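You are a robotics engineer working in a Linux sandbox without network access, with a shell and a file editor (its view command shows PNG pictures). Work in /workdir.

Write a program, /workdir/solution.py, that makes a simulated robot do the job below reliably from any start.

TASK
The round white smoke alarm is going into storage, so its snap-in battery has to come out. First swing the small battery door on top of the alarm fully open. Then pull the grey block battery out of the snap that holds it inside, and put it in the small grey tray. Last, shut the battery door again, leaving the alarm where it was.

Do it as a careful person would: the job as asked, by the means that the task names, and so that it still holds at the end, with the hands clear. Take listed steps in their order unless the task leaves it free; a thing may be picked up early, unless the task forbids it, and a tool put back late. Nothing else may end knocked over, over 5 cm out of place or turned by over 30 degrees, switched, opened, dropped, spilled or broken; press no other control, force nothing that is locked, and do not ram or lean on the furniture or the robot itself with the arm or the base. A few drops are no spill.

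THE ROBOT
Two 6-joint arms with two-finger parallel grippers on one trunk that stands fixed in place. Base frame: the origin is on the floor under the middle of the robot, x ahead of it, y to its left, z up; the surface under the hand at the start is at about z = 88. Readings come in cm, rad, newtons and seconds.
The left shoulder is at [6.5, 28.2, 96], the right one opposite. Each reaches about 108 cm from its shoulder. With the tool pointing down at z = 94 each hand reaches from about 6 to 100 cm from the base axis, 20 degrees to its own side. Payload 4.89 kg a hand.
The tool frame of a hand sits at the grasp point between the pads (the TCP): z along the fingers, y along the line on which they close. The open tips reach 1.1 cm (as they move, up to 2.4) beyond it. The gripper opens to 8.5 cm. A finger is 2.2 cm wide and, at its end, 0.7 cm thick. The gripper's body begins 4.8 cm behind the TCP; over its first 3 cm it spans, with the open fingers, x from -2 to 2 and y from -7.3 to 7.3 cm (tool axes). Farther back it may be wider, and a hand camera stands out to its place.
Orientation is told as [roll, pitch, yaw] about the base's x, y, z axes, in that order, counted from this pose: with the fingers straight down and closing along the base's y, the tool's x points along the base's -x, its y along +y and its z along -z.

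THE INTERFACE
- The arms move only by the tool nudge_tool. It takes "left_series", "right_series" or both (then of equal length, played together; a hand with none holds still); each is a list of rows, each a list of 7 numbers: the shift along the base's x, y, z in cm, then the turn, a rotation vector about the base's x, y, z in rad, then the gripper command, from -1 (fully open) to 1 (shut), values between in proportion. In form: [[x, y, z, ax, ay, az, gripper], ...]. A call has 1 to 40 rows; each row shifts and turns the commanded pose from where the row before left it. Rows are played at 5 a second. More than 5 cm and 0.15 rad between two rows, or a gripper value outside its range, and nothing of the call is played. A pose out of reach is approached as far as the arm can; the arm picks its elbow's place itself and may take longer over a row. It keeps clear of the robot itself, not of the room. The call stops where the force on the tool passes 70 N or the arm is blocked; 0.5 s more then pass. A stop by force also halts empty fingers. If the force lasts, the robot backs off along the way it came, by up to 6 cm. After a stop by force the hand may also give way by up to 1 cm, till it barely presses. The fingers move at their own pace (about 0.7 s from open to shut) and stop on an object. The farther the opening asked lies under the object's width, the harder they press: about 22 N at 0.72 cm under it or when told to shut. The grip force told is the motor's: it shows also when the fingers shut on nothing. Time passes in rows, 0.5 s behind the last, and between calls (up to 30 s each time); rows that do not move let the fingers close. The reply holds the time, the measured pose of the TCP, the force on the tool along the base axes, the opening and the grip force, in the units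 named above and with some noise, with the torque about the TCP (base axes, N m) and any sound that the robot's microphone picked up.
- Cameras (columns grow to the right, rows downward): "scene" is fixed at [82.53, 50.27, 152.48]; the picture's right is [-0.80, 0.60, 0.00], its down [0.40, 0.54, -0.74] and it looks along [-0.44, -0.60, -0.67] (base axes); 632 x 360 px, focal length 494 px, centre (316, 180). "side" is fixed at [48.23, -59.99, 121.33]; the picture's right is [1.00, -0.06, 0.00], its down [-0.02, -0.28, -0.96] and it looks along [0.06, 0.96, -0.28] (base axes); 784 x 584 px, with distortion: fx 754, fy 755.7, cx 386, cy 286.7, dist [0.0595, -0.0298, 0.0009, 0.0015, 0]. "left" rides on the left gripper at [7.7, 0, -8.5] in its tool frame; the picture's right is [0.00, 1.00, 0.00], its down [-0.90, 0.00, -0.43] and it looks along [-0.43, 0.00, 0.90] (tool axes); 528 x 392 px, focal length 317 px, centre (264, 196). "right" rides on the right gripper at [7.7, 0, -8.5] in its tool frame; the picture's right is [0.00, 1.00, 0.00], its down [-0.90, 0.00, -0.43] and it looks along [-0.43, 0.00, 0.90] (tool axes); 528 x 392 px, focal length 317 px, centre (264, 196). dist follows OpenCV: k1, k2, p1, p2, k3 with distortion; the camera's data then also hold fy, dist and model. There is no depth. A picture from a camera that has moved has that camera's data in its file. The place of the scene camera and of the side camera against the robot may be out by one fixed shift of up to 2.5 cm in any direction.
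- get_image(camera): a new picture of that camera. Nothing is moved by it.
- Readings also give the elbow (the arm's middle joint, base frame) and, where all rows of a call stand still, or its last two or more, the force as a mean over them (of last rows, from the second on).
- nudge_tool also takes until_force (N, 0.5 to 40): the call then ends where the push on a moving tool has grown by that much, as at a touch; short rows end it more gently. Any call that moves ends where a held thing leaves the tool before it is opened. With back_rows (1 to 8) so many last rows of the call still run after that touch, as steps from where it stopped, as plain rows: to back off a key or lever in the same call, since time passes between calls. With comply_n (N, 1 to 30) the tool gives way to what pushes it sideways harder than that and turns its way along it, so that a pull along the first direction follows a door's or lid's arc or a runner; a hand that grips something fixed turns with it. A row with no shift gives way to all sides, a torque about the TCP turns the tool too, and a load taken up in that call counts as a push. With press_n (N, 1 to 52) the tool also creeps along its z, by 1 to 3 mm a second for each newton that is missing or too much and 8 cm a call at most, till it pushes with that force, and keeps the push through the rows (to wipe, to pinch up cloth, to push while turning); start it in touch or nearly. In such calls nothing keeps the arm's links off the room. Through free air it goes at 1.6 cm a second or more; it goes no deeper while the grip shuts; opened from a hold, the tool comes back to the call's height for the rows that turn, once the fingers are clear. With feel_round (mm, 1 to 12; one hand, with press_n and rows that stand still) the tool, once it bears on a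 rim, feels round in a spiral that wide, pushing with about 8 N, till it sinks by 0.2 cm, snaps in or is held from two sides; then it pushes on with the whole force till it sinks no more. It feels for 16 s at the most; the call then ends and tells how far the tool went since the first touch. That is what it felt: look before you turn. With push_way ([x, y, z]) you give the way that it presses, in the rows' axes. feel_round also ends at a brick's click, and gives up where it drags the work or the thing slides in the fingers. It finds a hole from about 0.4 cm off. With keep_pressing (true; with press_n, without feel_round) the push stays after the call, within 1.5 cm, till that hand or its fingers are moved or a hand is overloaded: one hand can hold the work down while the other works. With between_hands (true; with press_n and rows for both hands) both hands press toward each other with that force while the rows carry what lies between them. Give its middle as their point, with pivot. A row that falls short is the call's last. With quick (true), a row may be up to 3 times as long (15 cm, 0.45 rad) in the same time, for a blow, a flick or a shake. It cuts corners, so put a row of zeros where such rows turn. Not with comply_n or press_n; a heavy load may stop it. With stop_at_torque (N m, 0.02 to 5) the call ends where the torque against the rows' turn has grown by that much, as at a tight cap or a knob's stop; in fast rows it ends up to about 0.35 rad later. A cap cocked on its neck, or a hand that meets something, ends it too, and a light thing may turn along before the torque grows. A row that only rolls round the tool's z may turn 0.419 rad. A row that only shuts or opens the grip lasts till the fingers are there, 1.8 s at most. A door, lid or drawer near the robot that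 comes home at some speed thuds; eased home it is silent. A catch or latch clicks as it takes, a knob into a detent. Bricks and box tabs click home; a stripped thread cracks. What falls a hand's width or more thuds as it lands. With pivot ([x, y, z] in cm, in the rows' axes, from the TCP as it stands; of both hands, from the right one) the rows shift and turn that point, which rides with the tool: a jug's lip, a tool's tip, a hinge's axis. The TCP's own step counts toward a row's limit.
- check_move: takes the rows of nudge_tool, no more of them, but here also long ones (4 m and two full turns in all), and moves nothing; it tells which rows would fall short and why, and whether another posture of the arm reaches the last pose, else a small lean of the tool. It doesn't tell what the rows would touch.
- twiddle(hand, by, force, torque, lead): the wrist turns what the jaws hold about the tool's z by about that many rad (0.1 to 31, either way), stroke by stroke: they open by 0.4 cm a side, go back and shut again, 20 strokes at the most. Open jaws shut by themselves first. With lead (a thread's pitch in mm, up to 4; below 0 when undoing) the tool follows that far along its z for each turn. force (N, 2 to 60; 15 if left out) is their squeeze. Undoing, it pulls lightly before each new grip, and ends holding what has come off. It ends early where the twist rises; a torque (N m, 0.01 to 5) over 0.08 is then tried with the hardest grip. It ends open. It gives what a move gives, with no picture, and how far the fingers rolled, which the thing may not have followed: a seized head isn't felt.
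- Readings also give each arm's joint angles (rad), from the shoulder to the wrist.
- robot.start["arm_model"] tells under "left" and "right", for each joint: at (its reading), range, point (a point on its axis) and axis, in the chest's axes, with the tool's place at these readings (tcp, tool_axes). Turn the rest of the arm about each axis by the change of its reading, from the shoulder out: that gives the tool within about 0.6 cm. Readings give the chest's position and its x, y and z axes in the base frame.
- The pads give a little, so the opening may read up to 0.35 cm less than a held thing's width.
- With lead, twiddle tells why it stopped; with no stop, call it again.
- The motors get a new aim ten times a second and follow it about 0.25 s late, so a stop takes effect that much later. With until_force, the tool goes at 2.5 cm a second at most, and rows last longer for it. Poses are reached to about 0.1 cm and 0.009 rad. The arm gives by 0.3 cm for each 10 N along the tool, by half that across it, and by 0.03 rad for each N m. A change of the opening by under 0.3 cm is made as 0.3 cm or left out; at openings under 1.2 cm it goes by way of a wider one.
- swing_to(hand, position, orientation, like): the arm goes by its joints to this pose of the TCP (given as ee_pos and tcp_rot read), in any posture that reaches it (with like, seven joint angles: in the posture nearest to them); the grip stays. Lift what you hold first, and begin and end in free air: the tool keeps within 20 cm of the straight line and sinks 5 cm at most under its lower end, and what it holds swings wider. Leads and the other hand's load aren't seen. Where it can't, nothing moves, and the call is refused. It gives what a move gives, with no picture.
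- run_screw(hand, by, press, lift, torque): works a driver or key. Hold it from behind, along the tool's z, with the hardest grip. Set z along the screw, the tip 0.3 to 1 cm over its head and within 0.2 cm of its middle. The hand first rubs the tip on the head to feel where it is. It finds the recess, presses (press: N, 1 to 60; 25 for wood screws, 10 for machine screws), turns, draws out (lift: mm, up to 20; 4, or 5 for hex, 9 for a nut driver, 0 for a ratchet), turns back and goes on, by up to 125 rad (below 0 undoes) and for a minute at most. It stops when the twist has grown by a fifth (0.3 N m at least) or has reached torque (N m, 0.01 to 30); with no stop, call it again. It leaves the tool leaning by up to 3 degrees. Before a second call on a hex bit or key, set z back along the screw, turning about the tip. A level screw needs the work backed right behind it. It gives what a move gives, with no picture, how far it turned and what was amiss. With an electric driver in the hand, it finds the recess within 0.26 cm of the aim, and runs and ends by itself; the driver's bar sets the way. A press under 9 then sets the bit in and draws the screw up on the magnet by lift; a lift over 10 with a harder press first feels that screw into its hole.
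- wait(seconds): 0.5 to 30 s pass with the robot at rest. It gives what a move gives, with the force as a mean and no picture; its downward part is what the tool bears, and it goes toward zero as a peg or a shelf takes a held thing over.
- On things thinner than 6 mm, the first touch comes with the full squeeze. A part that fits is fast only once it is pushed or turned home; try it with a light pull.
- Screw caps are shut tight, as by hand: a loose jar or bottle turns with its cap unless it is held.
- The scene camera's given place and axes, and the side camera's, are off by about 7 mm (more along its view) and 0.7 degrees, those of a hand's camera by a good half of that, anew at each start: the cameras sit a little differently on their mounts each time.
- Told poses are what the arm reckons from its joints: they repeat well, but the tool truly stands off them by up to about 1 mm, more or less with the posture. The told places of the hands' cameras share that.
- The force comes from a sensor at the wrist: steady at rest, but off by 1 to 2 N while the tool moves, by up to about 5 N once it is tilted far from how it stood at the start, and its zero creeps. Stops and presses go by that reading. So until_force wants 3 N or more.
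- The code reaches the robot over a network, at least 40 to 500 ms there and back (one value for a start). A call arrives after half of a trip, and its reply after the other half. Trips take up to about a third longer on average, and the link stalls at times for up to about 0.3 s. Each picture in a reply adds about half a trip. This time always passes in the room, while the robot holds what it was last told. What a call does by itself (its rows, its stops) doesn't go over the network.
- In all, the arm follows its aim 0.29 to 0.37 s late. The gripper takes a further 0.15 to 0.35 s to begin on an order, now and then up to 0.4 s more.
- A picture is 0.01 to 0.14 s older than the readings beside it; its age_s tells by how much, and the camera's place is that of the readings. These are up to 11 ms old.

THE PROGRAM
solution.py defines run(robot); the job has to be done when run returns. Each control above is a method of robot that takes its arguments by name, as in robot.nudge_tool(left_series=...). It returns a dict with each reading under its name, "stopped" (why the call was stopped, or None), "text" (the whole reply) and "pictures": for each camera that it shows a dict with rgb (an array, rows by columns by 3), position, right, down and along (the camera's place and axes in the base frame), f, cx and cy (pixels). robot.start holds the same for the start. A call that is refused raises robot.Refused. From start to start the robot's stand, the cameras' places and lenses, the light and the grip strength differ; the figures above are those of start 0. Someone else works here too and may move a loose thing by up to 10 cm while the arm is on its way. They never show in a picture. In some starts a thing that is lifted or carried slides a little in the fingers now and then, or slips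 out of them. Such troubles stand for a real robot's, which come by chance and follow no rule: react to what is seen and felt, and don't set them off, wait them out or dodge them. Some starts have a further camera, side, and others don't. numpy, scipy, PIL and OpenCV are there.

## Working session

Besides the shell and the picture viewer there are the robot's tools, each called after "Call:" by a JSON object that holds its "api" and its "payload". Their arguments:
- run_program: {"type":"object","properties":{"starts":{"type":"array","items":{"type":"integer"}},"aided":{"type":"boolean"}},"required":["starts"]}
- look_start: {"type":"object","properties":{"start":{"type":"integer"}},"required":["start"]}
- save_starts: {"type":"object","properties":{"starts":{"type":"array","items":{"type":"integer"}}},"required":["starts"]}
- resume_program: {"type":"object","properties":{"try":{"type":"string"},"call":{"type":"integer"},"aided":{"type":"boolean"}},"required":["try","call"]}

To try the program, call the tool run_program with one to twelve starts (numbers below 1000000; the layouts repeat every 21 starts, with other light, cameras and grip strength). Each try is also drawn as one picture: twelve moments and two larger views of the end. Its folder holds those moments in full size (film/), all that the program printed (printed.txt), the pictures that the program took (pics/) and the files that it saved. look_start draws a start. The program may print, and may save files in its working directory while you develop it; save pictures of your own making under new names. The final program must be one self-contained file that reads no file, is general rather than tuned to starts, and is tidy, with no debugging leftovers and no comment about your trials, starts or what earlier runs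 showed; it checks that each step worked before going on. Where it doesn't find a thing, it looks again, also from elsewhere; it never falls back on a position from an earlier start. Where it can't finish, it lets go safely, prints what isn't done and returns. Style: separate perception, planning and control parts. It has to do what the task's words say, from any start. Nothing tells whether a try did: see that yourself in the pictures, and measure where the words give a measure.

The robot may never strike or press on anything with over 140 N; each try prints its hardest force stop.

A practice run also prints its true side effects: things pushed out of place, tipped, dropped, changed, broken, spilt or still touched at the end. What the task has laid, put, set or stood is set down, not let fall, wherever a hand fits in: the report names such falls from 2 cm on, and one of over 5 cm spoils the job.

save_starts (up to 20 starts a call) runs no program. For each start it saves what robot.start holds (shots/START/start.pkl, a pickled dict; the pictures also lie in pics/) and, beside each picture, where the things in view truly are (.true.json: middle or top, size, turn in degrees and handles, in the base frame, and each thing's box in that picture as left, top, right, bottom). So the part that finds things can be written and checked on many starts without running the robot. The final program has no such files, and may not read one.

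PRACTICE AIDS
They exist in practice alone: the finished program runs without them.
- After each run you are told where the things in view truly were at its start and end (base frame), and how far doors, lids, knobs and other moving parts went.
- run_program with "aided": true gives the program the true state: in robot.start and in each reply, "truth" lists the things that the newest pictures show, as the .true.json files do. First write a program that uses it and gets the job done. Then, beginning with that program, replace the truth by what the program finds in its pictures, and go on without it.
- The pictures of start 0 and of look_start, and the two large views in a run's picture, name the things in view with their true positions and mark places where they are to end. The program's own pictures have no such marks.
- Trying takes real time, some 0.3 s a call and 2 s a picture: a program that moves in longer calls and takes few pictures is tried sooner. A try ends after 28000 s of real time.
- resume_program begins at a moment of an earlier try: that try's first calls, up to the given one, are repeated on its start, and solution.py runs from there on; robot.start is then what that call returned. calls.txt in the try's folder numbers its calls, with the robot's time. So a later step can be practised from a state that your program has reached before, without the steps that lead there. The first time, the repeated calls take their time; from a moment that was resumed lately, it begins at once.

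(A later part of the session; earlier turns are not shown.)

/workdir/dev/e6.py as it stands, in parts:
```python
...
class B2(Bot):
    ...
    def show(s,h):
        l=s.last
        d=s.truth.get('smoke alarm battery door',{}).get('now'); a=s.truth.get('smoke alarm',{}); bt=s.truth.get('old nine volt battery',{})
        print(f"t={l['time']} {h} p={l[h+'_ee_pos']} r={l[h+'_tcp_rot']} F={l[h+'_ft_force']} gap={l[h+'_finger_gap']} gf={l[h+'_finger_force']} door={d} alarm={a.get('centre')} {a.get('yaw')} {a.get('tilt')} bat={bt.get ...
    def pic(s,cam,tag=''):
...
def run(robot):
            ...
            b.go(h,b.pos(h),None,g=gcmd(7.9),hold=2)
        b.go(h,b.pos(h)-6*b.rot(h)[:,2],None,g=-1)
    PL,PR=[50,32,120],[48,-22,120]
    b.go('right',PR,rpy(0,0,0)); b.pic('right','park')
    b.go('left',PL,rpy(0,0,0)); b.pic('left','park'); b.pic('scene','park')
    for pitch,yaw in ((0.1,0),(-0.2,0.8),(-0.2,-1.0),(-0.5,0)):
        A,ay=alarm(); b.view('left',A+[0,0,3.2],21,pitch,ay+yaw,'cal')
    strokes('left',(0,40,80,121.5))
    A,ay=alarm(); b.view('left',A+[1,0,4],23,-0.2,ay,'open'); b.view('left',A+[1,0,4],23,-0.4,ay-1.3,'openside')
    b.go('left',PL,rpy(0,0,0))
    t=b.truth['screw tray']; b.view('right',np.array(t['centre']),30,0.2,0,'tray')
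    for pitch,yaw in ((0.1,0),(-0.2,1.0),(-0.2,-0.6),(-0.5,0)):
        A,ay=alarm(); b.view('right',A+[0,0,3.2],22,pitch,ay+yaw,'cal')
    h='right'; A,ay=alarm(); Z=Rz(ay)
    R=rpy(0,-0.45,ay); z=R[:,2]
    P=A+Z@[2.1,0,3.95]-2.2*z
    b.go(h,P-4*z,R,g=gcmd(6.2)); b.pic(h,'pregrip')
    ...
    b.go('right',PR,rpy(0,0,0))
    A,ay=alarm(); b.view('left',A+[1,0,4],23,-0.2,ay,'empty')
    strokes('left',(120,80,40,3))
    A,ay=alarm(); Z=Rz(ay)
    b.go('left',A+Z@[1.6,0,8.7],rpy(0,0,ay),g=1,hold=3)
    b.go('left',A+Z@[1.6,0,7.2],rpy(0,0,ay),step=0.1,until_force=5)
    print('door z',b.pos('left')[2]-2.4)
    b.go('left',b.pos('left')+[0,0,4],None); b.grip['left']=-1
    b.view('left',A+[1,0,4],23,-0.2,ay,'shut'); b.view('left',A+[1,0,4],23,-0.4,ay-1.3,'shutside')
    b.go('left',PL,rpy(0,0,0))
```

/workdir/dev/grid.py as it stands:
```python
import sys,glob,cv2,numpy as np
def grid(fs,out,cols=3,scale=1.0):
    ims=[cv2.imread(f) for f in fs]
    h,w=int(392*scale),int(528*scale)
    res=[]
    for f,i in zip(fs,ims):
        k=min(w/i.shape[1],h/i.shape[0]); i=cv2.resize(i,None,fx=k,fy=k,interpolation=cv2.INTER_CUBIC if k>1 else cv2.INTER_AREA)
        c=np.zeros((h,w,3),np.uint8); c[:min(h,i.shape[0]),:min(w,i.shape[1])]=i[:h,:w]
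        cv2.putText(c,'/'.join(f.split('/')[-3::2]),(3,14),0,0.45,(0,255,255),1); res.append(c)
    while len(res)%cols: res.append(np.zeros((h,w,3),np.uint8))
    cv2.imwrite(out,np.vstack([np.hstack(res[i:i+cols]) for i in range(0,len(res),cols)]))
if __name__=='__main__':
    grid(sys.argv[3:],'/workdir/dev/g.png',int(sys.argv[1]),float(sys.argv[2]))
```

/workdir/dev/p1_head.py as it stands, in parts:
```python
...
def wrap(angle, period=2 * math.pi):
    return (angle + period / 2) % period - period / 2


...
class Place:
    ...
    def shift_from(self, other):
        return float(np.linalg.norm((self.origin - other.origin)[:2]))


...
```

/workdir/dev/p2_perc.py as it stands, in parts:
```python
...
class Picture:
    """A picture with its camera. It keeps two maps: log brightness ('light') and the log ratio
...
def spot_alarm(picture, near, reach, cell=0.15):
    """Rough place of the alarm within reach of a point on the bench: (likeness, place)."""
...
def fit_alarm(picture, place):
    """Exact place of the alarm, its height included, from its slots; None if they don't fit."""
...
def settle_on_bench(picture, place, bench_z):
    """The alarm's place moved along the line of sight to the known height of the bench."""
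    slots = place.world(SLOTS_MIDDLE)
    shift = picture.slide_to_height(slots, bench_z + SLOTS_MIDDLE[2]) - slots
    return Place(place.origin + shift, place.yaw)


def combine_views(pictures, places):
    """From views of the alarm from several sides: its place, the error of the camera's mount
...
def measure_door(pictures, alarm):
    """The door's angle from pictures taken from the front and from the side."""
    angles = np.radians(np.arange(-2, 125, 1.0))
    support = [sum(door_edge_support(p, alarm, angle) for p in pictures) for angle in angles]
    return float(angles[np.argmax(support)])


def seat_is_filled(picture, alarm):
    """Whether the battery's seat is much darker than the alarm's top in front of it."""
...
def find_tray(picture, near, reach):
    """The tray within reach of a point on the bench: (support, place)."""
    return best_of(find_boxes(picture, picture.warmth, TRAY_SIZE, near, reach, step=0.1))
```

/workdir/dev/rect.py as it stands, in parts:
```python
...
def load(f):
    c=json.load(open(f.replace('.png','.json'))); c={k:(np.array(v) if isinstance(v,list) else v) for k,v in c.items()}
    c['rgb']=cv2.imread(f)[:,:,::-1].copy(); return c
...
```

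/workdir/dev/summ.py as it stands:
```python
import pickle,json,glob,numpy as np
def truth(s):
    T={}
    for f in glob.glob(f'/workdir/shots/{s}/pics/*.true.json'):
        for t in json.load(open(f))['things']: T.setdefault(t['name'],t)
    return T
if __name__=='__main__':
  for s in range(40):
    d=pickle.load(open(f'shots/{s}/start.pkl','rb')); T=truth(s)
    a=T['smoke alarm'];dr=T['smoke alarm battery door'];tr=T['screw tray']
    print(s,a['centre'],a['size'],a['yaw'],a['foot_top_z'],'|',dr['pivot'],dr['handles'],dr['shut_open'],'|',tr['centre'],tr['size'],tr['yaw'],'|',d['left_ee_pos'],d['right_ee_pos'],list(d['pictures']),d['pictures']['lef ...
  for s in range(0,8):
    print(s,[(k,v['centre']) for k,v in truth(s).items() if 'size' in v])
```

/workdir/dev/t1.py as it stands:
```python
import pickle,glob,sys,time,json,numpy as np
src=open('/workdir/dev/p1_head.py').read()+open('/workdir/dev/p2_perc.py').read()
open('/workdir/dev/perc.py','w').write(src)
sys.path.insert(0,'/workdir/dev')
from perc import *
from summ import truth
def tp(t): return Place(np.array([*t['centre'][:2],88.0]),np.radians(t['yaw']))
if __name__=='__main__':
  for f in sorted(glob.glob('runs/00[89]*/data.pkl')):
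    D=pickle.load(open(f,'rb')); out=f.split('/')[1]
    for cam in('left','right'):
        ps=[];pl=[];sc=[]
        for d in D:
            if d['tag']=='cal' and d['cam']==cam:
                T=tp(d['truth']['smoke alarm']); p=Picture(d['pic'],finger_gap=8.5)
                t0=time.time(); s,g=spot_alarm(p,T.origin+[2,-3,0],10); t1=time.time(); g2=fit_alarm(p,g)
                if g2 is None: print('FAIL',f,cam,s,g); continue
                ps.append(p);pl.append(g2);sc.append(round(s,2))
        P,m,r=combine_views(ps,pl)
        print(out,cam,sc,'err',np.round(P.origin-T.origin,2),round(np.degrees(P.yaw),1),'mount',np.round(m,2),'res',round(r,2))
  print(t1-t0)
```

View /workdir/start0/pics/000_scene.png

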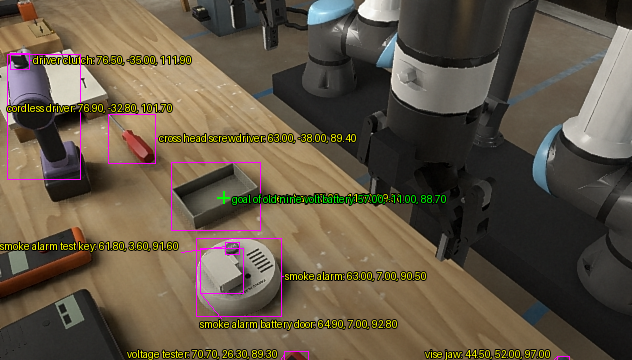

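```bash
cd /workdir && ls runs/009_start4 runs/009_start4/pics && python dev/grid.py 4 0.8 $(ls runs/009_start4/pics/*.png | tail -20) && cat runs/009_start4/log.txt | cut -c1-260 | head -90
```

```text
runs/009_start4:
calls.txt
data.pkl
film
film.png
log.txt
pics
printed.txt
solution.py

runs/009_start4/pics:
000_left.json
000_left.png
000_right.json
000_right.png
000_scene.json
000_scene.png
000_side.json
000_side.png
002_right.json
002_right.png
004_left.json
004_left.png
005_scene.json
005_scene.png
007_left.json
007_left.png
010_left.json
010_left.png
012_left.json
012_left.png
015_left.json
015_left.png
036_left.json
036_left.png
039_left.json
039_left.png
043_right.json
043_right.png
045_right.json
045_right.png
048_right.json
048_right.png
050_right.json
050_right.png
053_right.json
053_right.png
055_right.json
055_right.png
066_right.json
066_right.png
071_right.json
071_right.png
079_right.json
079_right.png
083_left.json
083_left.png
107_left.json
107_left.png
109_left.json
109_left.png
t=1.2 right p=[47.99, -22.01, 119.95] r=[0.0, -0.002, -0.001] F=[0.1, 0.1, -0.2] gap=8.51 gf=0.1 door=-0.0 alarm=[73.0, 7.0, 90.5] 0.0 0 bat=None None None []
t=2.6 left p=[50.02, 32.02, 119.97] r=[0.0, -0.002, 0.0] F=[0.9, -0.5, -0.8] gap=8.51 gf=0.2 door=-0.0 alarm=[73.0, 7.0, 90.5] 0.0 0 bat=None None None []
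t=6.9 left p=[72.75, 7.07, 101.74] r=[0.005, 0.101, 0.002] F=[0.3, -0.4, 0.4] gap=8.51 gf=0.0 door=-0.0 alarm=[73.0, 7.0, 90.5] 0.0 0 bat=None None None []
t=9.8 left p=[70.67, 4.57, 101.3] r=[-0.009, -0.199, 0.796] F=[0.9, -0.1, -0.5] gap=8.51 gf=0.1 door=-0.0 alarm=[73.0, 7.0, 90.5] 0.0 0 bat=None None None []
t=13.8 left p=[71.2, 9.86, 101.08] r=[0.005, -0.201, -0.993] F=[0.1, -1.3, -0.2] gap=8.51 gf=0.1 door=-0.0 alarm=[73.0, 7.0, 90.5] 0.0 0 bat=None None None []
t=16.9 left p=[66.78, 6.97, 99.74] r=[-0.002, -0.497, -0.009] F=[0.0, -0.4, -0.1] gap=8.51 gf=0.0 door=-0.0 alarm=[73.0, 7.0, 90.5] 0.0 0 bat=None None None []
t=19.0 left p=[70.58, 7.07, 98.82] r=[0.003, -0.598, 0.003] F=[-0.1, -0.9, -0.2] gap=7.92 gf=0.1 door=-0.0 alarm=[73.0, 7.0, 90.5] 0.0 0 bat=None None None []
t=21.2 left p=[74.07, 6.92, 93.81] r=[0.002, -0.606, -0.003] F=[0.1, -0.4, 0.2] gap=7.92 gf=0.0 door=-0.0 alarm=[73.0, 7.0, 90.5] 0.0 0 bat=None None None []
t=23.3 left p=[74.02, 7.08, 93.9] r=[-0.002, -0.597, 0.005] F=[0.4, -0.5, 0.2] gap=6.2 gf=17.0 door=0.2 alarm=[73.0, 7.0, 90.5] 0.0 0 bat=None None None []
t=26.1 left p=[75.11, 7.0, 95.78] r=[0.0, 0.099, -0.002] F=[-0.3, -0.6, 0.7] gap=6.2 gf=17.4 door=39.3 alarm=[73.0, 7.0, 90.6] 0.0 0 bat=None None None []
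t=27.9 left p=[75.12, 7.0, 95.78] r=[0.0, 0.099, -0.002] F=[-0.2, -0.2, 0.0] gap=7.96 gf=0.2 door=39.3 alarm=[73.0, 7.0, 90.5] 0.0 0 bat=None None None []
t=29.7 left p=[74.36, 6.97, 95.45] r=[0.0, -0.606, -0.003] F=[0.8, -1.0, -0.2] gap=7.96 gf=0.0 door=39.3 alarm=[73.0, 7.0, 90.5] 0.0 0 bat=None None None []
t=31.9 left p=[74.18, 6.92, 95.6] r=[0.002, -0.597, 0.002] F=[0.8, -0.4, -0.2] gap=6.2 gf=17.0 door=39.3 alarm=[72.9, 6.9, 90.5] 0.0 0 bat=None None None []
t=34.7 left p=[76.42, 7.11, 96.92] r=[0.0, 0.105, 0.003] F=[-1.0, 0.1, 3.5] gap=6.2 gf=17.8 door=77.9 alarm=[73.0, 7.1, 90.5] 0.0 0 bat=None None None []
t=36.5 left p=[76.5, 7.08, 96.83] r=[-0.003, 0.096, 0.004] F=[-0.6, -0.2, 0.2] gap=7.96 gf=0.0 door=77.7 alarm=[73.1, 7.1, 90.5] 0.0 0 bat=None None None []
t=38.4 left p=[75.41, 6.98, 96.63] r=[0.002, -0.597, -0.005] F=[0.5, -1.3, -0.3] gap=7.96 gf=0.1 door=77.7 alarm=[73.1, 7.1, 90.5] 0.0 0 bat=None None None []
t=40.5 left p=[75.53, 6.94, 96.67] r=[0.005, -0.599, -0.007] F=[0.6, -0.9, 2.3] gap=6.2 gf=17.4 door=77.0 alarm=[73.1, 7.0, 90.6] -1.0 0 bat=None None None []
t=43.3 left p=[78.19, 7.03, 96.99] r=[0.004, 0.131, 0.009] F=[-1.4, 0.1, 5.0] gap=6.2 gf=17.6 door=118.0 alarm=[73.1, 7.0, 90.5] 0.0 0 bat=None None None []
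t=46.0 left p=[78.19, 7.04, 96.99] r=[0.004, 0.131, 0.01] F=[-0.1, 0.0, 0.0] gap=7.96 gf=0.0 door=118.1 alarm=[73.0, 7.0, 90.5] 0.0 0 bat=None None None []
t=47.8 left p=[78.98, 6.99, 102.83] r=[0.0, 0.122, 0.009] F=[0.5, 0.0, 0.1] gap=8.51 gf=0.1 door=118.1 alarm=[73.0, 7.0, 90.5] 0.0 0 bat=None None None []
t=49.8 left p=[69.42, 7.04, 103.58] r=[0.0, -0.201, -0.007] F=[0.9, -0.4, -0.1] gap=8.51 gf=0.0 door=118.1 alarm=[73.0, 7.0, 90.5] 0.0 0 bat=None None None []
t=53.3 left p=[72.19, 13.5, 102.46] r=[0.004, -0.398, -1.295] F=[-0.6, -1.3, -0.5] gap=8.51 gf=0.1 door=118.1 alarm=[73.0, 7.0, 90.5] 0.0 0 bat=[75.4, 7.0, 92.1] 0.0 0 []
t=56.9 left p=[50.0, 31.98, 119.98] r=[-0.003, 0.0, -0.002] F=[0.9, -0.6, 0.1] gap=8.51 gf=0.0 door=118.1 alarm=[73.0, 7.0, 90.5] 0.0 0 bat=[75.4, 7.0, 92.1] 0.0 0 []
t=59.7 right p=[65.6, -11.0, 108.78] r=[0.0, 0.201, 0.0] F=[0.3, -0.3, -0.1] gap=8.51 gf=0.1 door=118.1 alarm=[73.0, 7.0, 90.5] 0.0 0 bat=[75.4, 7.0, 92.1] 0.0 0 []
t=62.6 right p=[72.37, 6.98, 102.67] r=[-0.002, 0.096, 0.0] F=[0.4, -0.3, 0.2] gap=8.51 gf=0.0 door=118.1 alarm=[73.0, 7.0, 90.5] 0.0 0 bat=[75.4, 7.0, 92.1] 0.0 0 []
t=65.6 right p=[70.9, 3.64, 101.98] r=[-0.002, -0.195, 0.998] F=[0.7, 0.4, -0.2] gap=8.51 gf=0.1 door=118.1 alarm=[73.0, 7.0, 90.5] 0.0 0 bat=[75.4, 7.0, 92.1] 0.0 0 []
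t=69.5 right p=[69.65, 9.27, 101.96] r=[0.004, -0.201, -0.591] F=[0.5, -0.7, 0.0] gap=8.51 gf=0.1 door=118.1 alarm=[73.0, 7.0, 90.5] 0.0 0 bat=[75.4, 7.0, 92.1] 0.0 0 []
t=71.9 right p=[65.97, 6.92, 100.34] r=[0.003, -0.501, -0.005] F=[0.4, 0.5, -0.2] gap=8.51 gf=0.1 door=118.1 alarm=[73.0, 7.0, 90.5] 0.0 0 bat=[75.4, 7.0, 92.1] 0.0 0 []
t=73.7 right p=[72.43, 7.05, 97.5] r=[-0.004, -0.451, 0.004] F=[-0.2, 0.2, 0.1] gap=6.25 gf=0.0 door=118.1 alarm=[73.0, 7.0, 90.5] 0.0 0 bat=[75.4, 7.0, 92.1] 0.0 0 []
t=75.9 right p=[74.21, 7.02, 93.94] r=[-0.002, -0.451, 0.004] F=[-0.2, 0.4, 0.4] gap=6.2 gf=0.0 door=118.1 alarm=[73.0, 7.0, 90.5] 0.0 0 bat=[75.4, 7.0, 92.1] 0.0 0 []
t=78.2 right p=[74.13, 7.02, 93.91] r=[0.005, -0.449, -0.009] F=[0.3, 0.3, -0.2] gap=4.6 gf=28.6 door=118.1 alarm=[73.1, 7.0, 90.5] 0.0 0 bat=[75.4, 7.0, 92.1] 0.0 0 ['heard: pop']
t=81.3 left p=[71.86, 22.9, 101.15] r=[-0.958, 0.0, -0.002] F=[-2.1, -1.7, -0.6] gap=0.0 gf=23.1 door=118.1 alarm=[73.1, 7.0, 90.5] 0.0 0 bat=[75.5, 7.0, 92.1] 0.0 0 []
t=84.1 left p=[71.73, 12.84, 93.74] r=[-0.959, -0.002, -0.002] F=[-2.1, -0.1, -0.8] gap=0.0 gf=22.8 door=118.1 alarm=[73.1, 7.0, 90.5] 0.0 0 bat=[75.5, 7.0, 92.1] 0.0 0 []
t=87.1 left p=[71.81, 12.83, 93.07] r=[-0.959, -0.002, -0.002] F=[-1.9, -1.6, 0.1] gap=0.0 gf=23.0 door=118.1 alarm=[73.1, 7.0, 90.5] 0.0 0 bat=[75.4, 7.0, 92.1] 0.0 0 []
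t=88.6 left p=[71.81, 12.84, 93.05] r=[-0.965, 0.0, 0.004] F=[-3.1, -1.7, 7.2] gap=0.0 gf=22.7 door=118.2 alarm=[73.1, 7.0, 90.5] 0.0 0 bat=[75.4, 7.0, 92.1] 0.0 0 []
t=91.8 right p=[74.12, 7.01, 94.68] r=[0.005, -0.449, 0.0] F=[0.2, 0.0, -1.0] gap=4.6 gf=28.4 door=118.2 alarm=[73.1, 7.0, 90.5] 0.0 0 bat=[75.4, 7.0, 92.9] 1.0 0 []
t=96.1 left p=[50.0, 32.02, 119.7] r=[0.002, -0.002, 0.005] F=[0.4, -1.1, -0.6] gap=8.51 gf=0.1 door=118.2 alarm=[73.0, 7.2, 90.5] 0.0 0 bat=[75.5, 7.0, 92.8] 1.0 0 []
t=97.7 right p=[72.84, 7.01, 97.45] r=[-0.003, -0.447, 0.003] F=[0.4, 0.4, -0.8] gap=4.6 gf=28.9 door=118.2 alarm=[73.0, 7.2, 90.5] 0.0 0 bat=[74.2, 7.0, 95.6] 1.0 0 []
t=101.3 right p=[66.97, -12.29, 97.75] r=[-0.007, -0.456, 1.569] F=[0.9, 0.5, 0.3] gap=4.6 gf=28.7 door=118.2 alarm=[73.0, 7.2, 90.5] 0.0 0 bat=[67.0, -10.9, 95.9] 90.0 1 []
t=103.6 right p=[67.01, -12.25, 92.15] r=[0.007, -0.449, 1.571] F=[0.5, 0.3, 0.5] gap=4.6 gf=28.9 door=118.2 alarm=[73.0, 7.2, 90.5] 0.0 0 bat=[67.0, -10.9, 90.4] 91.0 1 []
t=106.4 right p=[67.03, -12.22, 91.07] r=[0.0, -0.447, 1.567] F=[1.0, 0.2, 1.2] gap=4.6 gf=28.8 door=118.2 alarm=[73.0, 7.2, 90.5] 0.0 0 bat=[67.0, -10.9, 89.3] 91.0 0 []
t=108.5 right p=[67.03, -12.22, 91.07] r=[0.0, -0.447, 1.567] F=[0.9, 0.0, 0.4] gap=5.81 gf=0.1 door=118.2 alarm=[73.0, 7.2, 90.5] 0.0 0 bat=[67.0, -10.9, 89.2] 90.0 0 []
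t=109.9 right p=[67.01, -12.26, 98.01] r=[0.0, -0.447, 1.567] F=[0.7, 0.2, -0.3] gap=5.81 gf=0.2 door=118.2 alarm=[73.0, 7.2, 90.5] 0.0 0 bat=[67.0, -10.9, 89.2] 90.0 0 []
t=112.3 right p=[66.97, -9.91, 104.96] r=[-0.004, 0.301, 1.569] F=[-0.3, -0.4, -0.1] gap=8.51 gf=0.0 door=118.2 alarm=[73.0, 7.2, 90.5] 0.0 0 bat=[67.0, -10.9, 89.2] 90.0 0 []
t=115.7 right p=[48.0, -22.02, 119.85] r=[0.007, -0.004, 0.005] F=[0.3, 0.0, -0.1] gap=8.51 gf=0.1 door=118.2 alarm=[73.0, 7.2, 90.5] 0.0 0 bat=[67.0, -10.9, 89.2] 90.0 0 []
t=119.3 left p=[69.43, 7.24, 103.57] r=[0.0, -0.197, 0.0] F=[0.1, -0.5, 0.5] gap=8.51 gf=0.0 door=118.2 alarm=[73.0, 7.2, 90.5] 0.0 0 bat=[67.0, -10.9, 89.2] 90.0 0 []
t=121.2 left p=[78.7, 7.18, 102.97] r=[-0.005, 0.094, -0.002] F=[0.0, -0.7, 0.4] gap=7.92 gf=0.1 door=118.2 alarm=[73.0, 7.2, 90.5] 0.0 0 bat=[67.0, -10.9, 89.2] 90.0 0 []
t=123.4 left p=[78.12, 7.21, 96.84] r=[0.005, 0.096, 0.0] F=[0.8, -1.0, 0.8] gap=7.92 gf=0.0 door=118.2 alarm=[73.0, 7.2, 90.5] 0.0 0 bat=[67.0, -10.9, 89.2] 90.0 0 []
t=125.5 left p=[78.1, 7.22, 96.92] r=[0.002, 0.103, 0.0] F=[0.5, -0.9, 0.6] gap=6.2 gf=17.7 door=118.3 alarm=[73.0, 7.2, 90.5] 0.0 0 bat=[67.0, -10.9, 89.2] 90.0 0 []
t=128.3 left p=[75.47, 7.21, 96.7] r=[-0.007, -0.599, 0.0] F=[0.5, -0.9, -0.1] gap=6.2 gf=16.6 door=78.5 alarm=[73.0, 7.2, 90.6] 0.0 1 bat=[67.0, -10.9, 89.2] 90.0 0 []
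t=130.1 left p=[75.47, 7.21, 96.7] r=[-0.007, -0.599, 0.0] F=[0.3, -0.8, -0.1] gap=7.96 gf=0.1 door=78.5 alarm=[73.0, 7.2, 90.5] 0.0 0 bat=[67.0, -10.9, 89.2] 90.0 0 []
t=131.9 left p=[76.39, 7.21, 96.86] r=[0.003, 0.096, 0.005] F=[0.7, -0.6, 0.0] gap=7.96 gf=0.1 door=78.5 alarm=[73.0, 7.2, 90.5] 0.0 0 bat=[67.0, -10.9, 89.2] 90.0 0 []
t=134.3 left p=[76.49, 7.16, 96.86] r=[0.003, 0.098, -0.004] F=[-0.1, -0.4, -0.1] gap=6.2 gf=17.2 door=78.2 alarm=[73.0, 7.2, 90.5] 0.0 0 bat=[67.0, -10.9, 89.2] 90.0 0 []
t=137.1 left p=[74.21, 7.22, 95.57] r=[0.002, -0.602, -0.002] F=[0.6, -1.3, 1.8] gap=6.2 gf=17.8 door=37.8 alarm=[72.9, 7.2, 90.6] 0.0 0 bat=[67.0, -10.9, 89.2] 90.0 0 []
t=138.9 left p=[74.18, 7.21, 95.54] r=[-0.002, -0.6, 0.0] F=[0.4, -0.8, 0.1] gap=7.96 gf=0.1 door=38.0 alarm=[72.9, 7.2, 90.5] 0.0 0 bat=[67.0, -10.9, 89.2] 90.0 0 []
t=140.8 left p=[75.1, 7.24, 95.76] r=[0.001, 0.044, 0.0] F=[0.3, -0.5, 0.1] gap=7.96 gf=0.0 door=38.0 alarm=[72.9, 7.2, 90.5] 0.0 0 bat=[67.0, -10.9, 89.2] 90.0 0 []
t=142.9 left p=[75.1, 7.21, 95.72] r=[0.002, 0.045, 0.0] F=[0.1, -0.3, 0.7] gap=6.2 gf=17.5 door=38.0 alarm=[72.9, 7.2, 90.5] 0.0 0 bat=[67.0, -10.9, 89.2] 90.0 0 []
t=145.7 left p=[73.99, 7.17, 94.04] r=[0.0, -0.6, 0.0] F=[0.3, -0.8, 2.1] gap=6.2 gf=17.7 door=0.8 alarm=[72.9, 7.2, 90.5] 0.0 0 bat=[67.0, -10.9, 89.2] 90.0 0 []
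t=147.5 left p=[74.01, 7.17, 93.94] r=[0.0, -0.6, 0.0] F=[0.0, -1.3, -0.1] gap=7.96 gf=0.0 door=0.0 alarm=[72.9, 7.2, 90.5] 0.0 0 bat=[67.0, -10.9, 89.2] 90.0 0 ['heard: click']
t=149.4 left p=[70.71, 7.21, 98.94] r=[0.0, -0.6, 0.0] F=[1.0, -0.7, -0.2] gap=8.51 gf=0.0 door=0.0 alarm=[72.9, 7.2, 90.5] 0.0 0 bat=[67.0, -10.9, 89.2] 90.0 0 []
t=151.9 left p=[74.49, 7.11, 96.68] r=[-0.007, 0.002, 0.004] F=[0.3, -0.4, 0.1] gap=0.0 gf=22.8 door=0.0 alarm=[72.9, 7.2, 90.5] 0.0 0 bat=[67.0, -10.9, 89.2] 90.0 0 []
t=155.3 left p=[74.42, 7.27, 95.73] r=[-0.002, 0.0, -0.004] F=[-0.1, -0.8, 1.3] gap=0.0 gf=19.0 door=-0.0 alarm=[72.9, 7.2, 90.5] 0.0 0 bat=[67.0, -10.9, 89.2] 90.0 0 []
t=156.5 left p=[74.42, 7.3, 99.7] r=[-0.002, 0.0, -0.004] F=[0.1, -0.5, -0.3] gap=0.0 gf=22.8 door=-0.0 alarm=[72.9, 7.2, 90.5] 0.0 0 bat=[67.0, -10.9, 89.2] 90.0 0 []
t=158.3 left p=[69.34, 7.18, 103.59] r=[0.008, -0.199, -0.003] F=[0.9, -0.7, -0.9] gap=8.51 gf=0.0 door=-0.0 alarm=[72.9, 7.2, 90.5] 0.0 0 bat=[67.0, -10.9, 89.2] 90.0 0 []
t=161.8 left p=[72.07, 13.75, 102.53] r=[-0.003, -0.4, -1.295] F=[-0.2, -1.0, -0.7] gap=8.51 gf=0.0 door=-0.0 alarm=[72.9, 7.2, 90.5] 0.0 0 bat=[67.0, -10.9, 89.2] 90.0 0 []
t=165.2 left p=[49.97, 32.0, 120.02] r=[-0.004, -0.003, -0.003] F=[0.1, -0.6, -0.5] gap=8.51 gf=0.1 door=-0.0 alarm=[72.9, 7.2, 90.5] 0.0 0 bat=[67.0, -10.9, 89.2] 90.0 0 []
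```

View /workdir/dev/g.png

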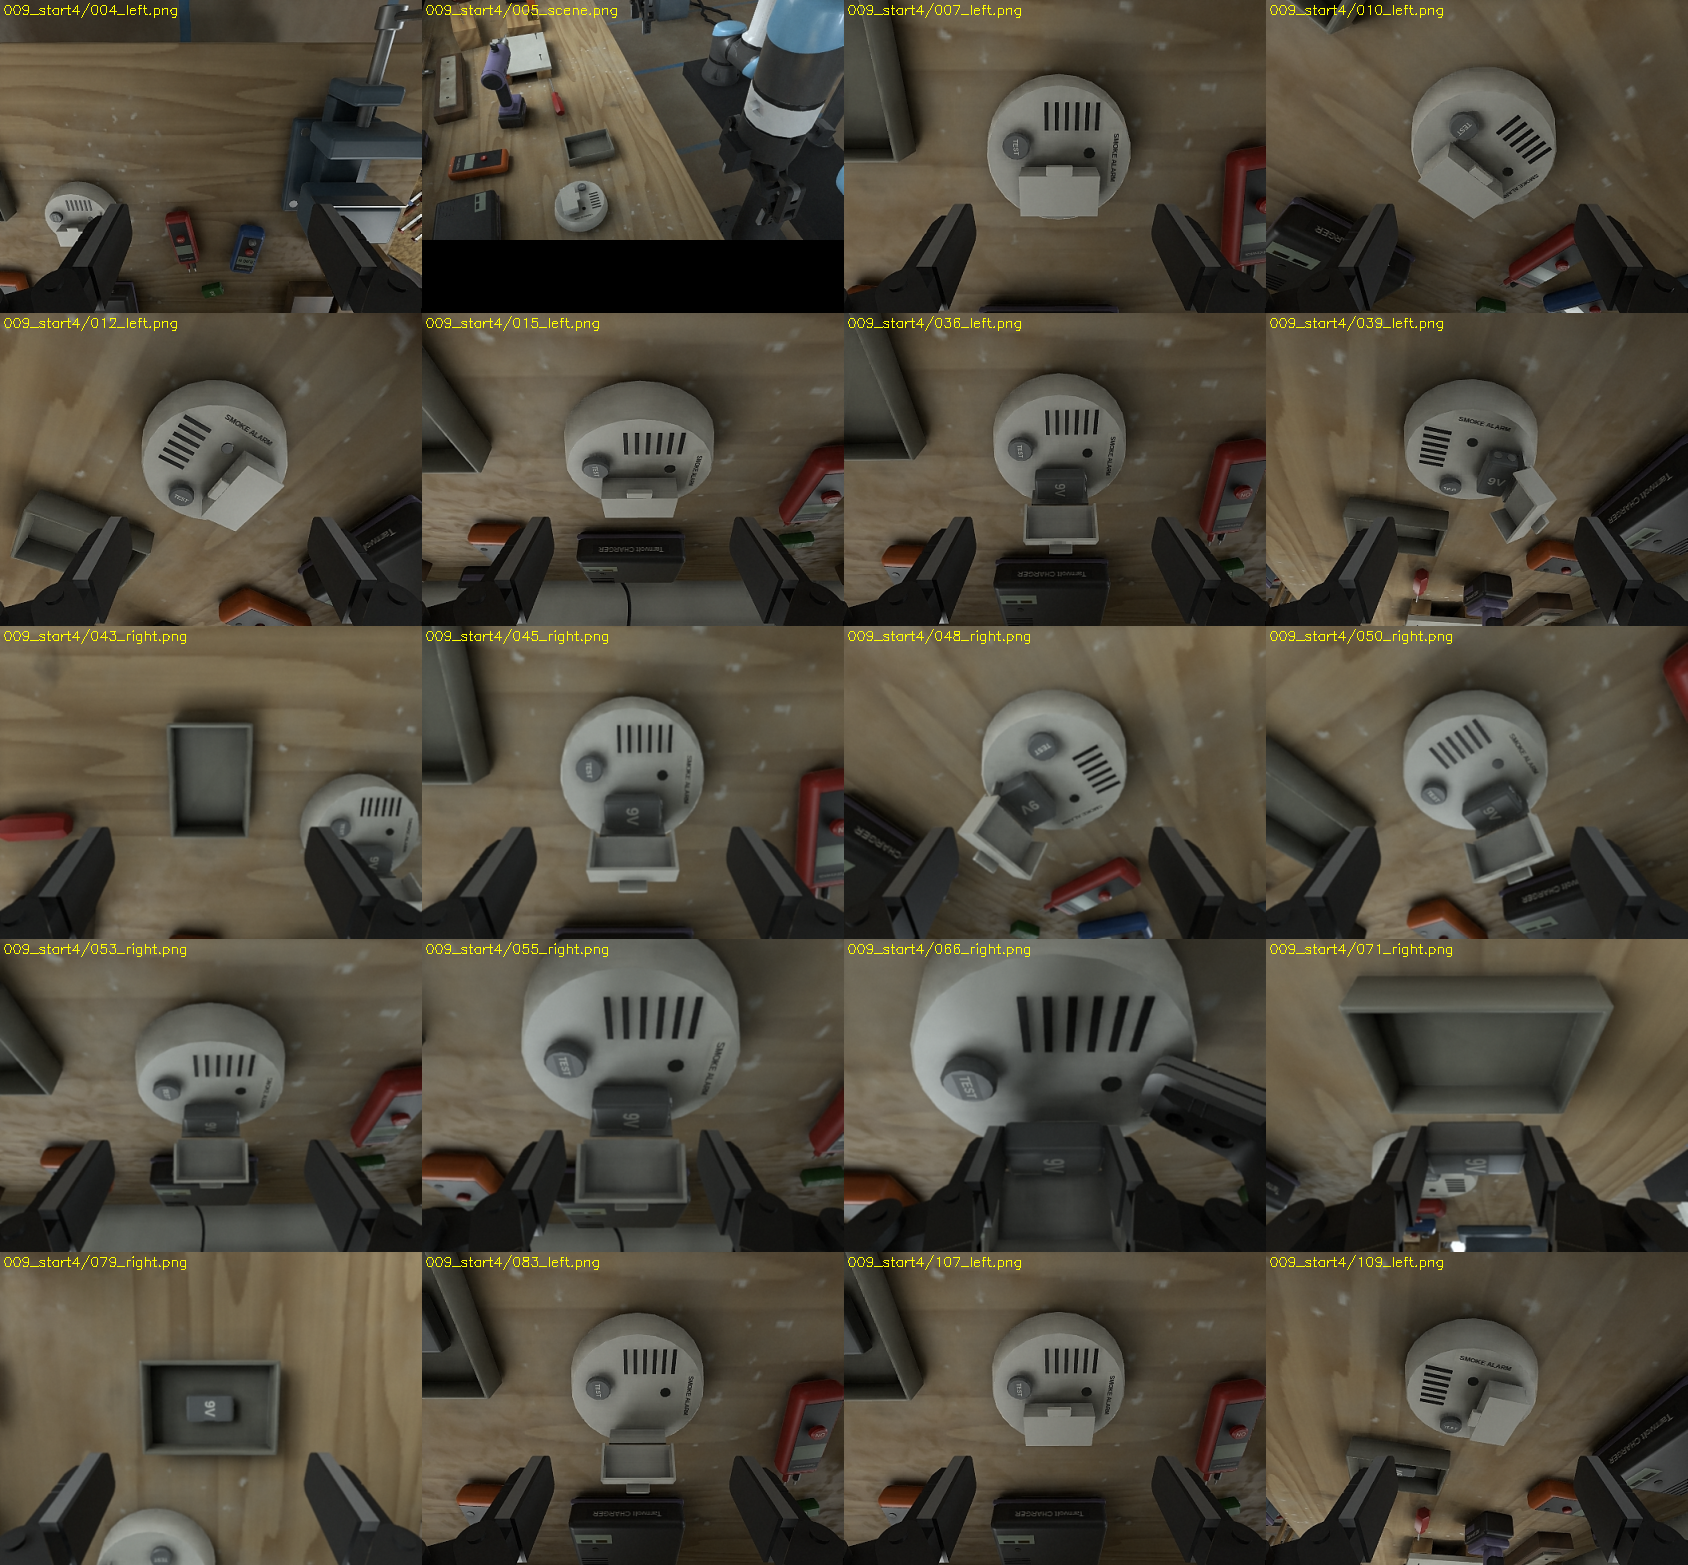

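```bash
cd /workdir && nproc && cat > dev/t2.py <<'EOF'
from t1 import *
from multiprocessing import Pool
cv2.setNumThreads(1)
def one(s):
    d=pickle.load(open(f'shots/{s}/start.pkl','rb')); T=truth(s); A=tp(T['smoke alarm']); R=tp(T['screw tray'])
    out=f'{s} '
    for cam in ('scene','side','left','right'):
        p=Picture(d['pictures'][cam],finger_gap=8.5 if cam in('left','right') else None)
        t0=time.time(); sc,g=spot_alarm(p,np.array([65,0,88.]),30); t1=time.time()
        out+=f"| {cam} {sc:.2f} {g.shift_from(A):.1f} {np.degrees(g.yaw):.0f} "
        sc,g=find_tray(p,np.array([65,0,88.]),30); t2=time.time()
        out+=f"T {sc:.2f} {g.shift_from(R) if g else -1:.1f} "
    return out+f' {t1-t0:.1f} {t2-t1:.1f}'
if __name__=='__main__':
    with Pool(4) as P:
        for o in P.imap(one,range(24)): print(o,flush=True)
EOF
time python dev/t2.py
```

```text
2
0 | scene 0.56 2.8 0 T 0.87 3.1 | side 0.57 0.8 0 T 0.89 0.3 | left 0.53 0.5 0 T 0.59 19.0 | right 0.52 0.1 0 T 0.93 0.3  4.8 0.9
1 | scene 0.63 0.7 0 T 0.91 0.5 | side 0.68 1.3 0 T 0.94 1.4 | left 0.40 29.0 -152 T 0.42 21.8 | right 0.62 0.2 0 T 0.95 0.1  4.7 0.8
2 | scene 0.59 1.8 0 T 0.84 2.1 | side 0.57 0.9 0 T 0.56 2.6 | left 0.43 9.2 88 T 0.30 40.3 | right 0.52 0.6 0 T 0.95 0.6  4.8 0.9
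3 | scene 0.76 2.2 0 T 0.97 2.3 | side 0.65 8.2 -176 T 0.45 15.0 | left 0.56 0.7 0 T 0.48 17.0 | right 0.61 0.6 0 T 0.94 0.8  4.8 0.9
4 | scene 0.63 1.7 0 T 0.94 1.6 | side 0.73 0.7 0 T 0.40 17.1 | left 0.41 27.5 -8 T 0.43 36.2 | right 0.44 43.9 80 T 0.93 0.4  5.0 0.9
5 | scene 0.67 1.7 0 T 0.97 1.7 | side 0.55 0.9 0 T 0.50 2.9 | left 0.43 9.7 80 T 0.34 19.7 | right 0.43 46.2 -120 T 0.95 0.4  5.1 0.9
6 | scene 0.43 45.6 56 T 0.91 1.2 | side 0.67 2.2 0 T 0.92 1.8 | left 0.40 28.9 -160 T 0.49 34.3 | right 0.40 44.6 -112 T 0.95 0.3  4.6 0.9
7 | scene 0.71 1.9 0 T 0.97 2.0 | side 0.62 1.8 0 T 0.80 1.5 | left 0.37 27.5 -136 T 0.46 33.8 | right 0.41 21.5 -8 T 0.79 1.5  5.2 0.9
8 | scene 0.66 2.8 0 T 0.89 3.3 | side 0.76 1.8 0 T 0.47 1.7 | left 0.42 10.1 80 T 0.36 35.0 | right 0.60 0.1 0 T 0.92 0.0  4.9 1.0
9 | scene 0.65 1.0 0 T 0.94 0.9 | side 0.41 4.2 152 T 0.50 18.9 | left 0.53 0.4 0 T 0.46 34.2 | right 0.48 0.5 0 T 0.88 1.0  4.8 1.0
10 | scene 0.78 1.1 0 T 0.96 0.7 | side 0.60 0.9 0 T 0.37 17.3 | left 0.38 25.2 -8 T 0.54 19.5 | right 0.39 38.0 -96 T 0.95 0.7  4.9 0.8
11 | scene 0.78 1.5 0 T 0.97 1.7 | side 0.69 1.9 0 T 0.91 1.9 | left 0.41 8.0 72 T 0.55 38.5 | right 0.70 0.5 0 T 0.96 0.3  4.7 0.8
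12 | scene 0.72 2.8 0 T 0.87 3.3 | side 0.43 46.4 -16 T 0.58 18.3 | left 0.43 2.2 -40 T 0.48 43.3 | right 0.52 0.2 0 T 0.96 0.2  5.0 0.9
13 | scene 0.50 2.4 0 T 0.98 2.3 | side 0.56 1.6 0 T 0.47 23.7 | left 0.48 19.1 0 T 0.20 35.6 | right 0.39 20.6 0 T 0.91 0.6  4.9 0.9
14 | scene 0.75 2.0 0 T 0.96 1.8 | side 0.65 2.3 0 T 0.87 2.5 | left 0.46 0.8 0 T 0.72 37.4 | right 0.45 30.5 88 T 0.82 1.3  4.8 0.9
15 | scene 0.50 1.9 0 T 0.97 1.9 | side 0.54 2.6 0 T 0.41 17.9 | left 0.43 26.8 -152 T 0.33 35.0 | right 0.49 19.4 96 T 0.94 0.7  5.1 0.9
16 | scene 0.73 2.6 0 T 0.97 2.7 | side 0.49 2.6 0 T 0.53 28.2 | left 0.46 9.2 72 T 0.40 35.6 | right 0.42 21.5 -8 T 0.91 0.5  4.9 1.0
17 | scene 0.55 2.3 0 T 0.97 2.2 | side 0.56 9.2 -176 T 0.61 2.5 | left 0.43 14.9 -96 T 0.38 44.2 | right 0.61 0.7 0 T 0.92 0.7  5.0 1.0
18 | scene 0.55 1.4 0 T 0.97 1.3 | side 0.61 0.6 0 T 0.44 18.9 | left 0.50 0.5 0 T 0.50 1.2 | right 0.39 21.7 -16 T 0.93 0.6  5.3 0.9
19 | scene 0.66 0.5 0 T 0.96 0.7 | side 0.39 2.6 168 T 0.84 2.5 | left 0.40 27.0 -144 T 0.43 35.5 | right 0.50 41.4 80 T 0.93 0.4  5.2 0.8
20 | scene 0.68 2.5 0 T 0.97 2.0 | side 0.46 1.2 0 T 0.71 1.0 | left 0.42 0.8 0 T 0.72 39.2 | right 0.69 0.2 0 T 0.95 0.2  4.8 0.8
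21 | scene 0.45 1.3 0 T 0.96 0.9 | side 0.59 2.0 0 T 0.68 44.9 | left 0.47 17.0 0 T 0.59 40.5 | right 0.57 0.7 0 T 0.94 0.2  4.7 0.9
22 | scene 0.59 0.9 0 T 0.92 1.1 | side 0.73 0.5 0 T 0.88 0.5 | left 0.57 0.4 0 T 0.55 34.3 | right 0.44 43.9 80 T 0.92 0.5  4.2 0.4
23 | scene 0.66 2.5 0 T 0.96 2.8 | side 0.65 1.2 0 T 0.67 1.7 | left 0.42 27.2 -144 T 0.42 44.4 | right 0.40 21.6 -8 T 0.77 1.4  4.4 0.4
real	2m18.800s
user	4m33.163s
sys	0m0.803s
```

```bash
cd /workdir && cat > dev/t3.py <<'EOF'
from t1 import *
for f in sorted(glob.glob('runs/00[89]*/data.pkl')):
    D=pickle.load(open(f,'rb')); out=f.split('/')[1]
    M={}
    for cam in('left','right'):
        ps=[];pl=[]
        for d in D:
            if d['tag']=='cal' and d['cam']==cam:
                T=tp(d['truth']['smoke alarm']); p=Picture(d['pic'],finger_gap=8.5)
                s,g=spot_alarm(p,T.origin,3); g2=fit_alarm(p,g); ps.append(p);pl.append(g2)
        P,m,r=combine_views(ps,pl); M[cam]=(m,P.origin[2])
    pickle.dump(M,open(f.replace('data.pkl','mount.pkl'),'wb'))
    G={d['tag']:d for d in D}
    def pic(tag): d=G[tag]; return Picture(d['pic'],M[d['cam']][0],d['last'][d['cam']+'_finger_gap'])
    def loc(tag):
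        p=pic(tag); s,g=spot_alarm(p,tp(G[tag]['truth']['smoke alarm']).origin,3); g=fit_alarm(p,g)
        return settle_on_bench(p,g,M[G[tag]['cam']][1]) if g else None
    o=out
    for a,b in (('open','openside'),('shut','shutside')):
        A=loc(a); t0=time.time()
        o+=f" | {a} {G[a]['truth']['smoke alarm battery door']['now']:.0f}: {np.degrees(measure_door([pic(a),pic(b)],A)):.0f} ({np.degrees(measure_door([pic(a)],A)):.0f},{np.degrees(measure_door([pic(b)],A)):.0f})"
    o+=' seat '+' '.join(f"{seat_is_filled(pic(t),loc(t)):.2f}" for t in('open','empty'))
    g=loc('pregrip'); o+=f" pregrip {np.round(g.origin-tp(G['pregrip']['truth']['smoke alarm']).origin,2) if g else None}"
    for t in('tray','hover','placed'):
        R=tp(G[t]['truth']['screw tray']); s,g=find_tray(pic(t),R.origin+[3,2,0],13); o+=f" {t} {s:.2f} {g.shift_from(R):.2f} {np.degrees(wrap(g.yaw,np.pi)):.0f}"
    print(o,flush=True)
EOF
time python dev/t3.py
```

```text
008_start1 | open 120: 116 (115,116) | shut -0: 3 (3,0) seat 0.50 0.14 pregrip [ 0.1  -0.06  0.07] tray 0.61 0.85 0 hover 0.65 2.85 90 placed 0.58 0.87 0
008_start2 | open 120: 116 (124,117) | shut -0: 2 (2,3) seat 0.69 0.49 pregrip [ 0.01 -0.04  0.17] tray 0.97 0.10 -0 hover 0.67 2.84 -90 placed 0.98 0.07 -0
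008_start3 | open 120: 116 (115,118) | shut -0: 1 (1,1) seat 0.81 0.54 pregrip [-0.06  0.    0.12] tray 0.95 0.05 0 hover 0.48 1.15 -1 placed 0.59 0.76 0
009_start10 | open 120: 117 (115,118) | shut -0: 2 (3,-1) seat 0.68 0.42 pregrip [0.05 0.05 0.08] tray 0.97 0.03 -0 hover 0.96 0.11 -0 placed 0.98 0.05 -0
009_start11 | open 120: 117 (124,118) | shut -0: 2 (2,2) seat 0.68 0.38 pregrip [0.02 0.04 0.04] tray 0.98 0.09 -0 hover 0.60 2.76 90 placed 0.98 0.21 -0
009_start4 | open 118: 115 (124,118) | shut -0: 2 (3,0) seat 0.82 0.51 pregrip [0.05 0.07 0.21] tray 0.95 0.13 0 hover 0.79 0.21 0 placed 0.62 0.86 0
009_start5 | open 118: 115 (124,118) | shut -0: 1 (3,0) seat 0.68 0.38 pregrip [-0.09  0.03  0.24] tray 0.96 0.13 -0 hover 0.59 2.95 90 placed 0.98 0.04 -0
009_start6 | open 120: 121 (124,121) | shut -0: 4 (3,5) seat 0.55 0.18 pregrip [ 0.03 -0.06  0.18] tray 0.97 0.08 -0 hover 0.90 0.13 -0 placed 0.59 0.79 0
009_start7 | open 120: 117 (116,117) | shut -0: 1 (2,0) seat 0.63 0.30 pregrip [0.06 0.03 0.3 ] tray 0.94 0.22 -0 hover 0.35 3.85 89 placed 0.61 0.83 -0
009_start8 | open 120: 120 (124,120) | shut -0: 2 (3,0) seat 0.94 0.69 pregrip [-0.05  0.02  0.18] tray 0.96 0.05 -0 hover 0.54 0.73 -1 placed 0.60 0.76 -0
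009_start9 | open 119: 118 (118,119) | shut -0: 2 (3,1) seat 1.07 0.87 pregrip [-0.    0.03  0.1 ] tray 0.98 0.06 -0 hover 0.38 3.56 90 placed 0.59 0.80 -0
real	1m49.800s
user	1m41.600s
sys	0m8.216s
```

```bash
cd /workdir && cat > dev/z.py <<'EOF'
import pickle,cv2,numpy as np,glob
rows=[]
for tag in ('open','empty','placed'):
    r=[]
    for s in ('008_start1','008_start3','009_start6','009_start8','009_start9'):
        G={d['tag']:d for d in pickle.load(open(f'runs/{s}/data.pkl','rb'))}
        im=G[tag]['pic']['rgb'][110:310,164:364,::-1]
        r.append(cv2.resize(im,None,fx=1.6,fy=1.6,interpolation=cv2.INTER_CUBIC))
    rows.append(np.hstack(r))
cv2.imwrite('dev/g.png',np.vstack(rows))
EOF
python dev/z.py
```

```text
(no output)
```

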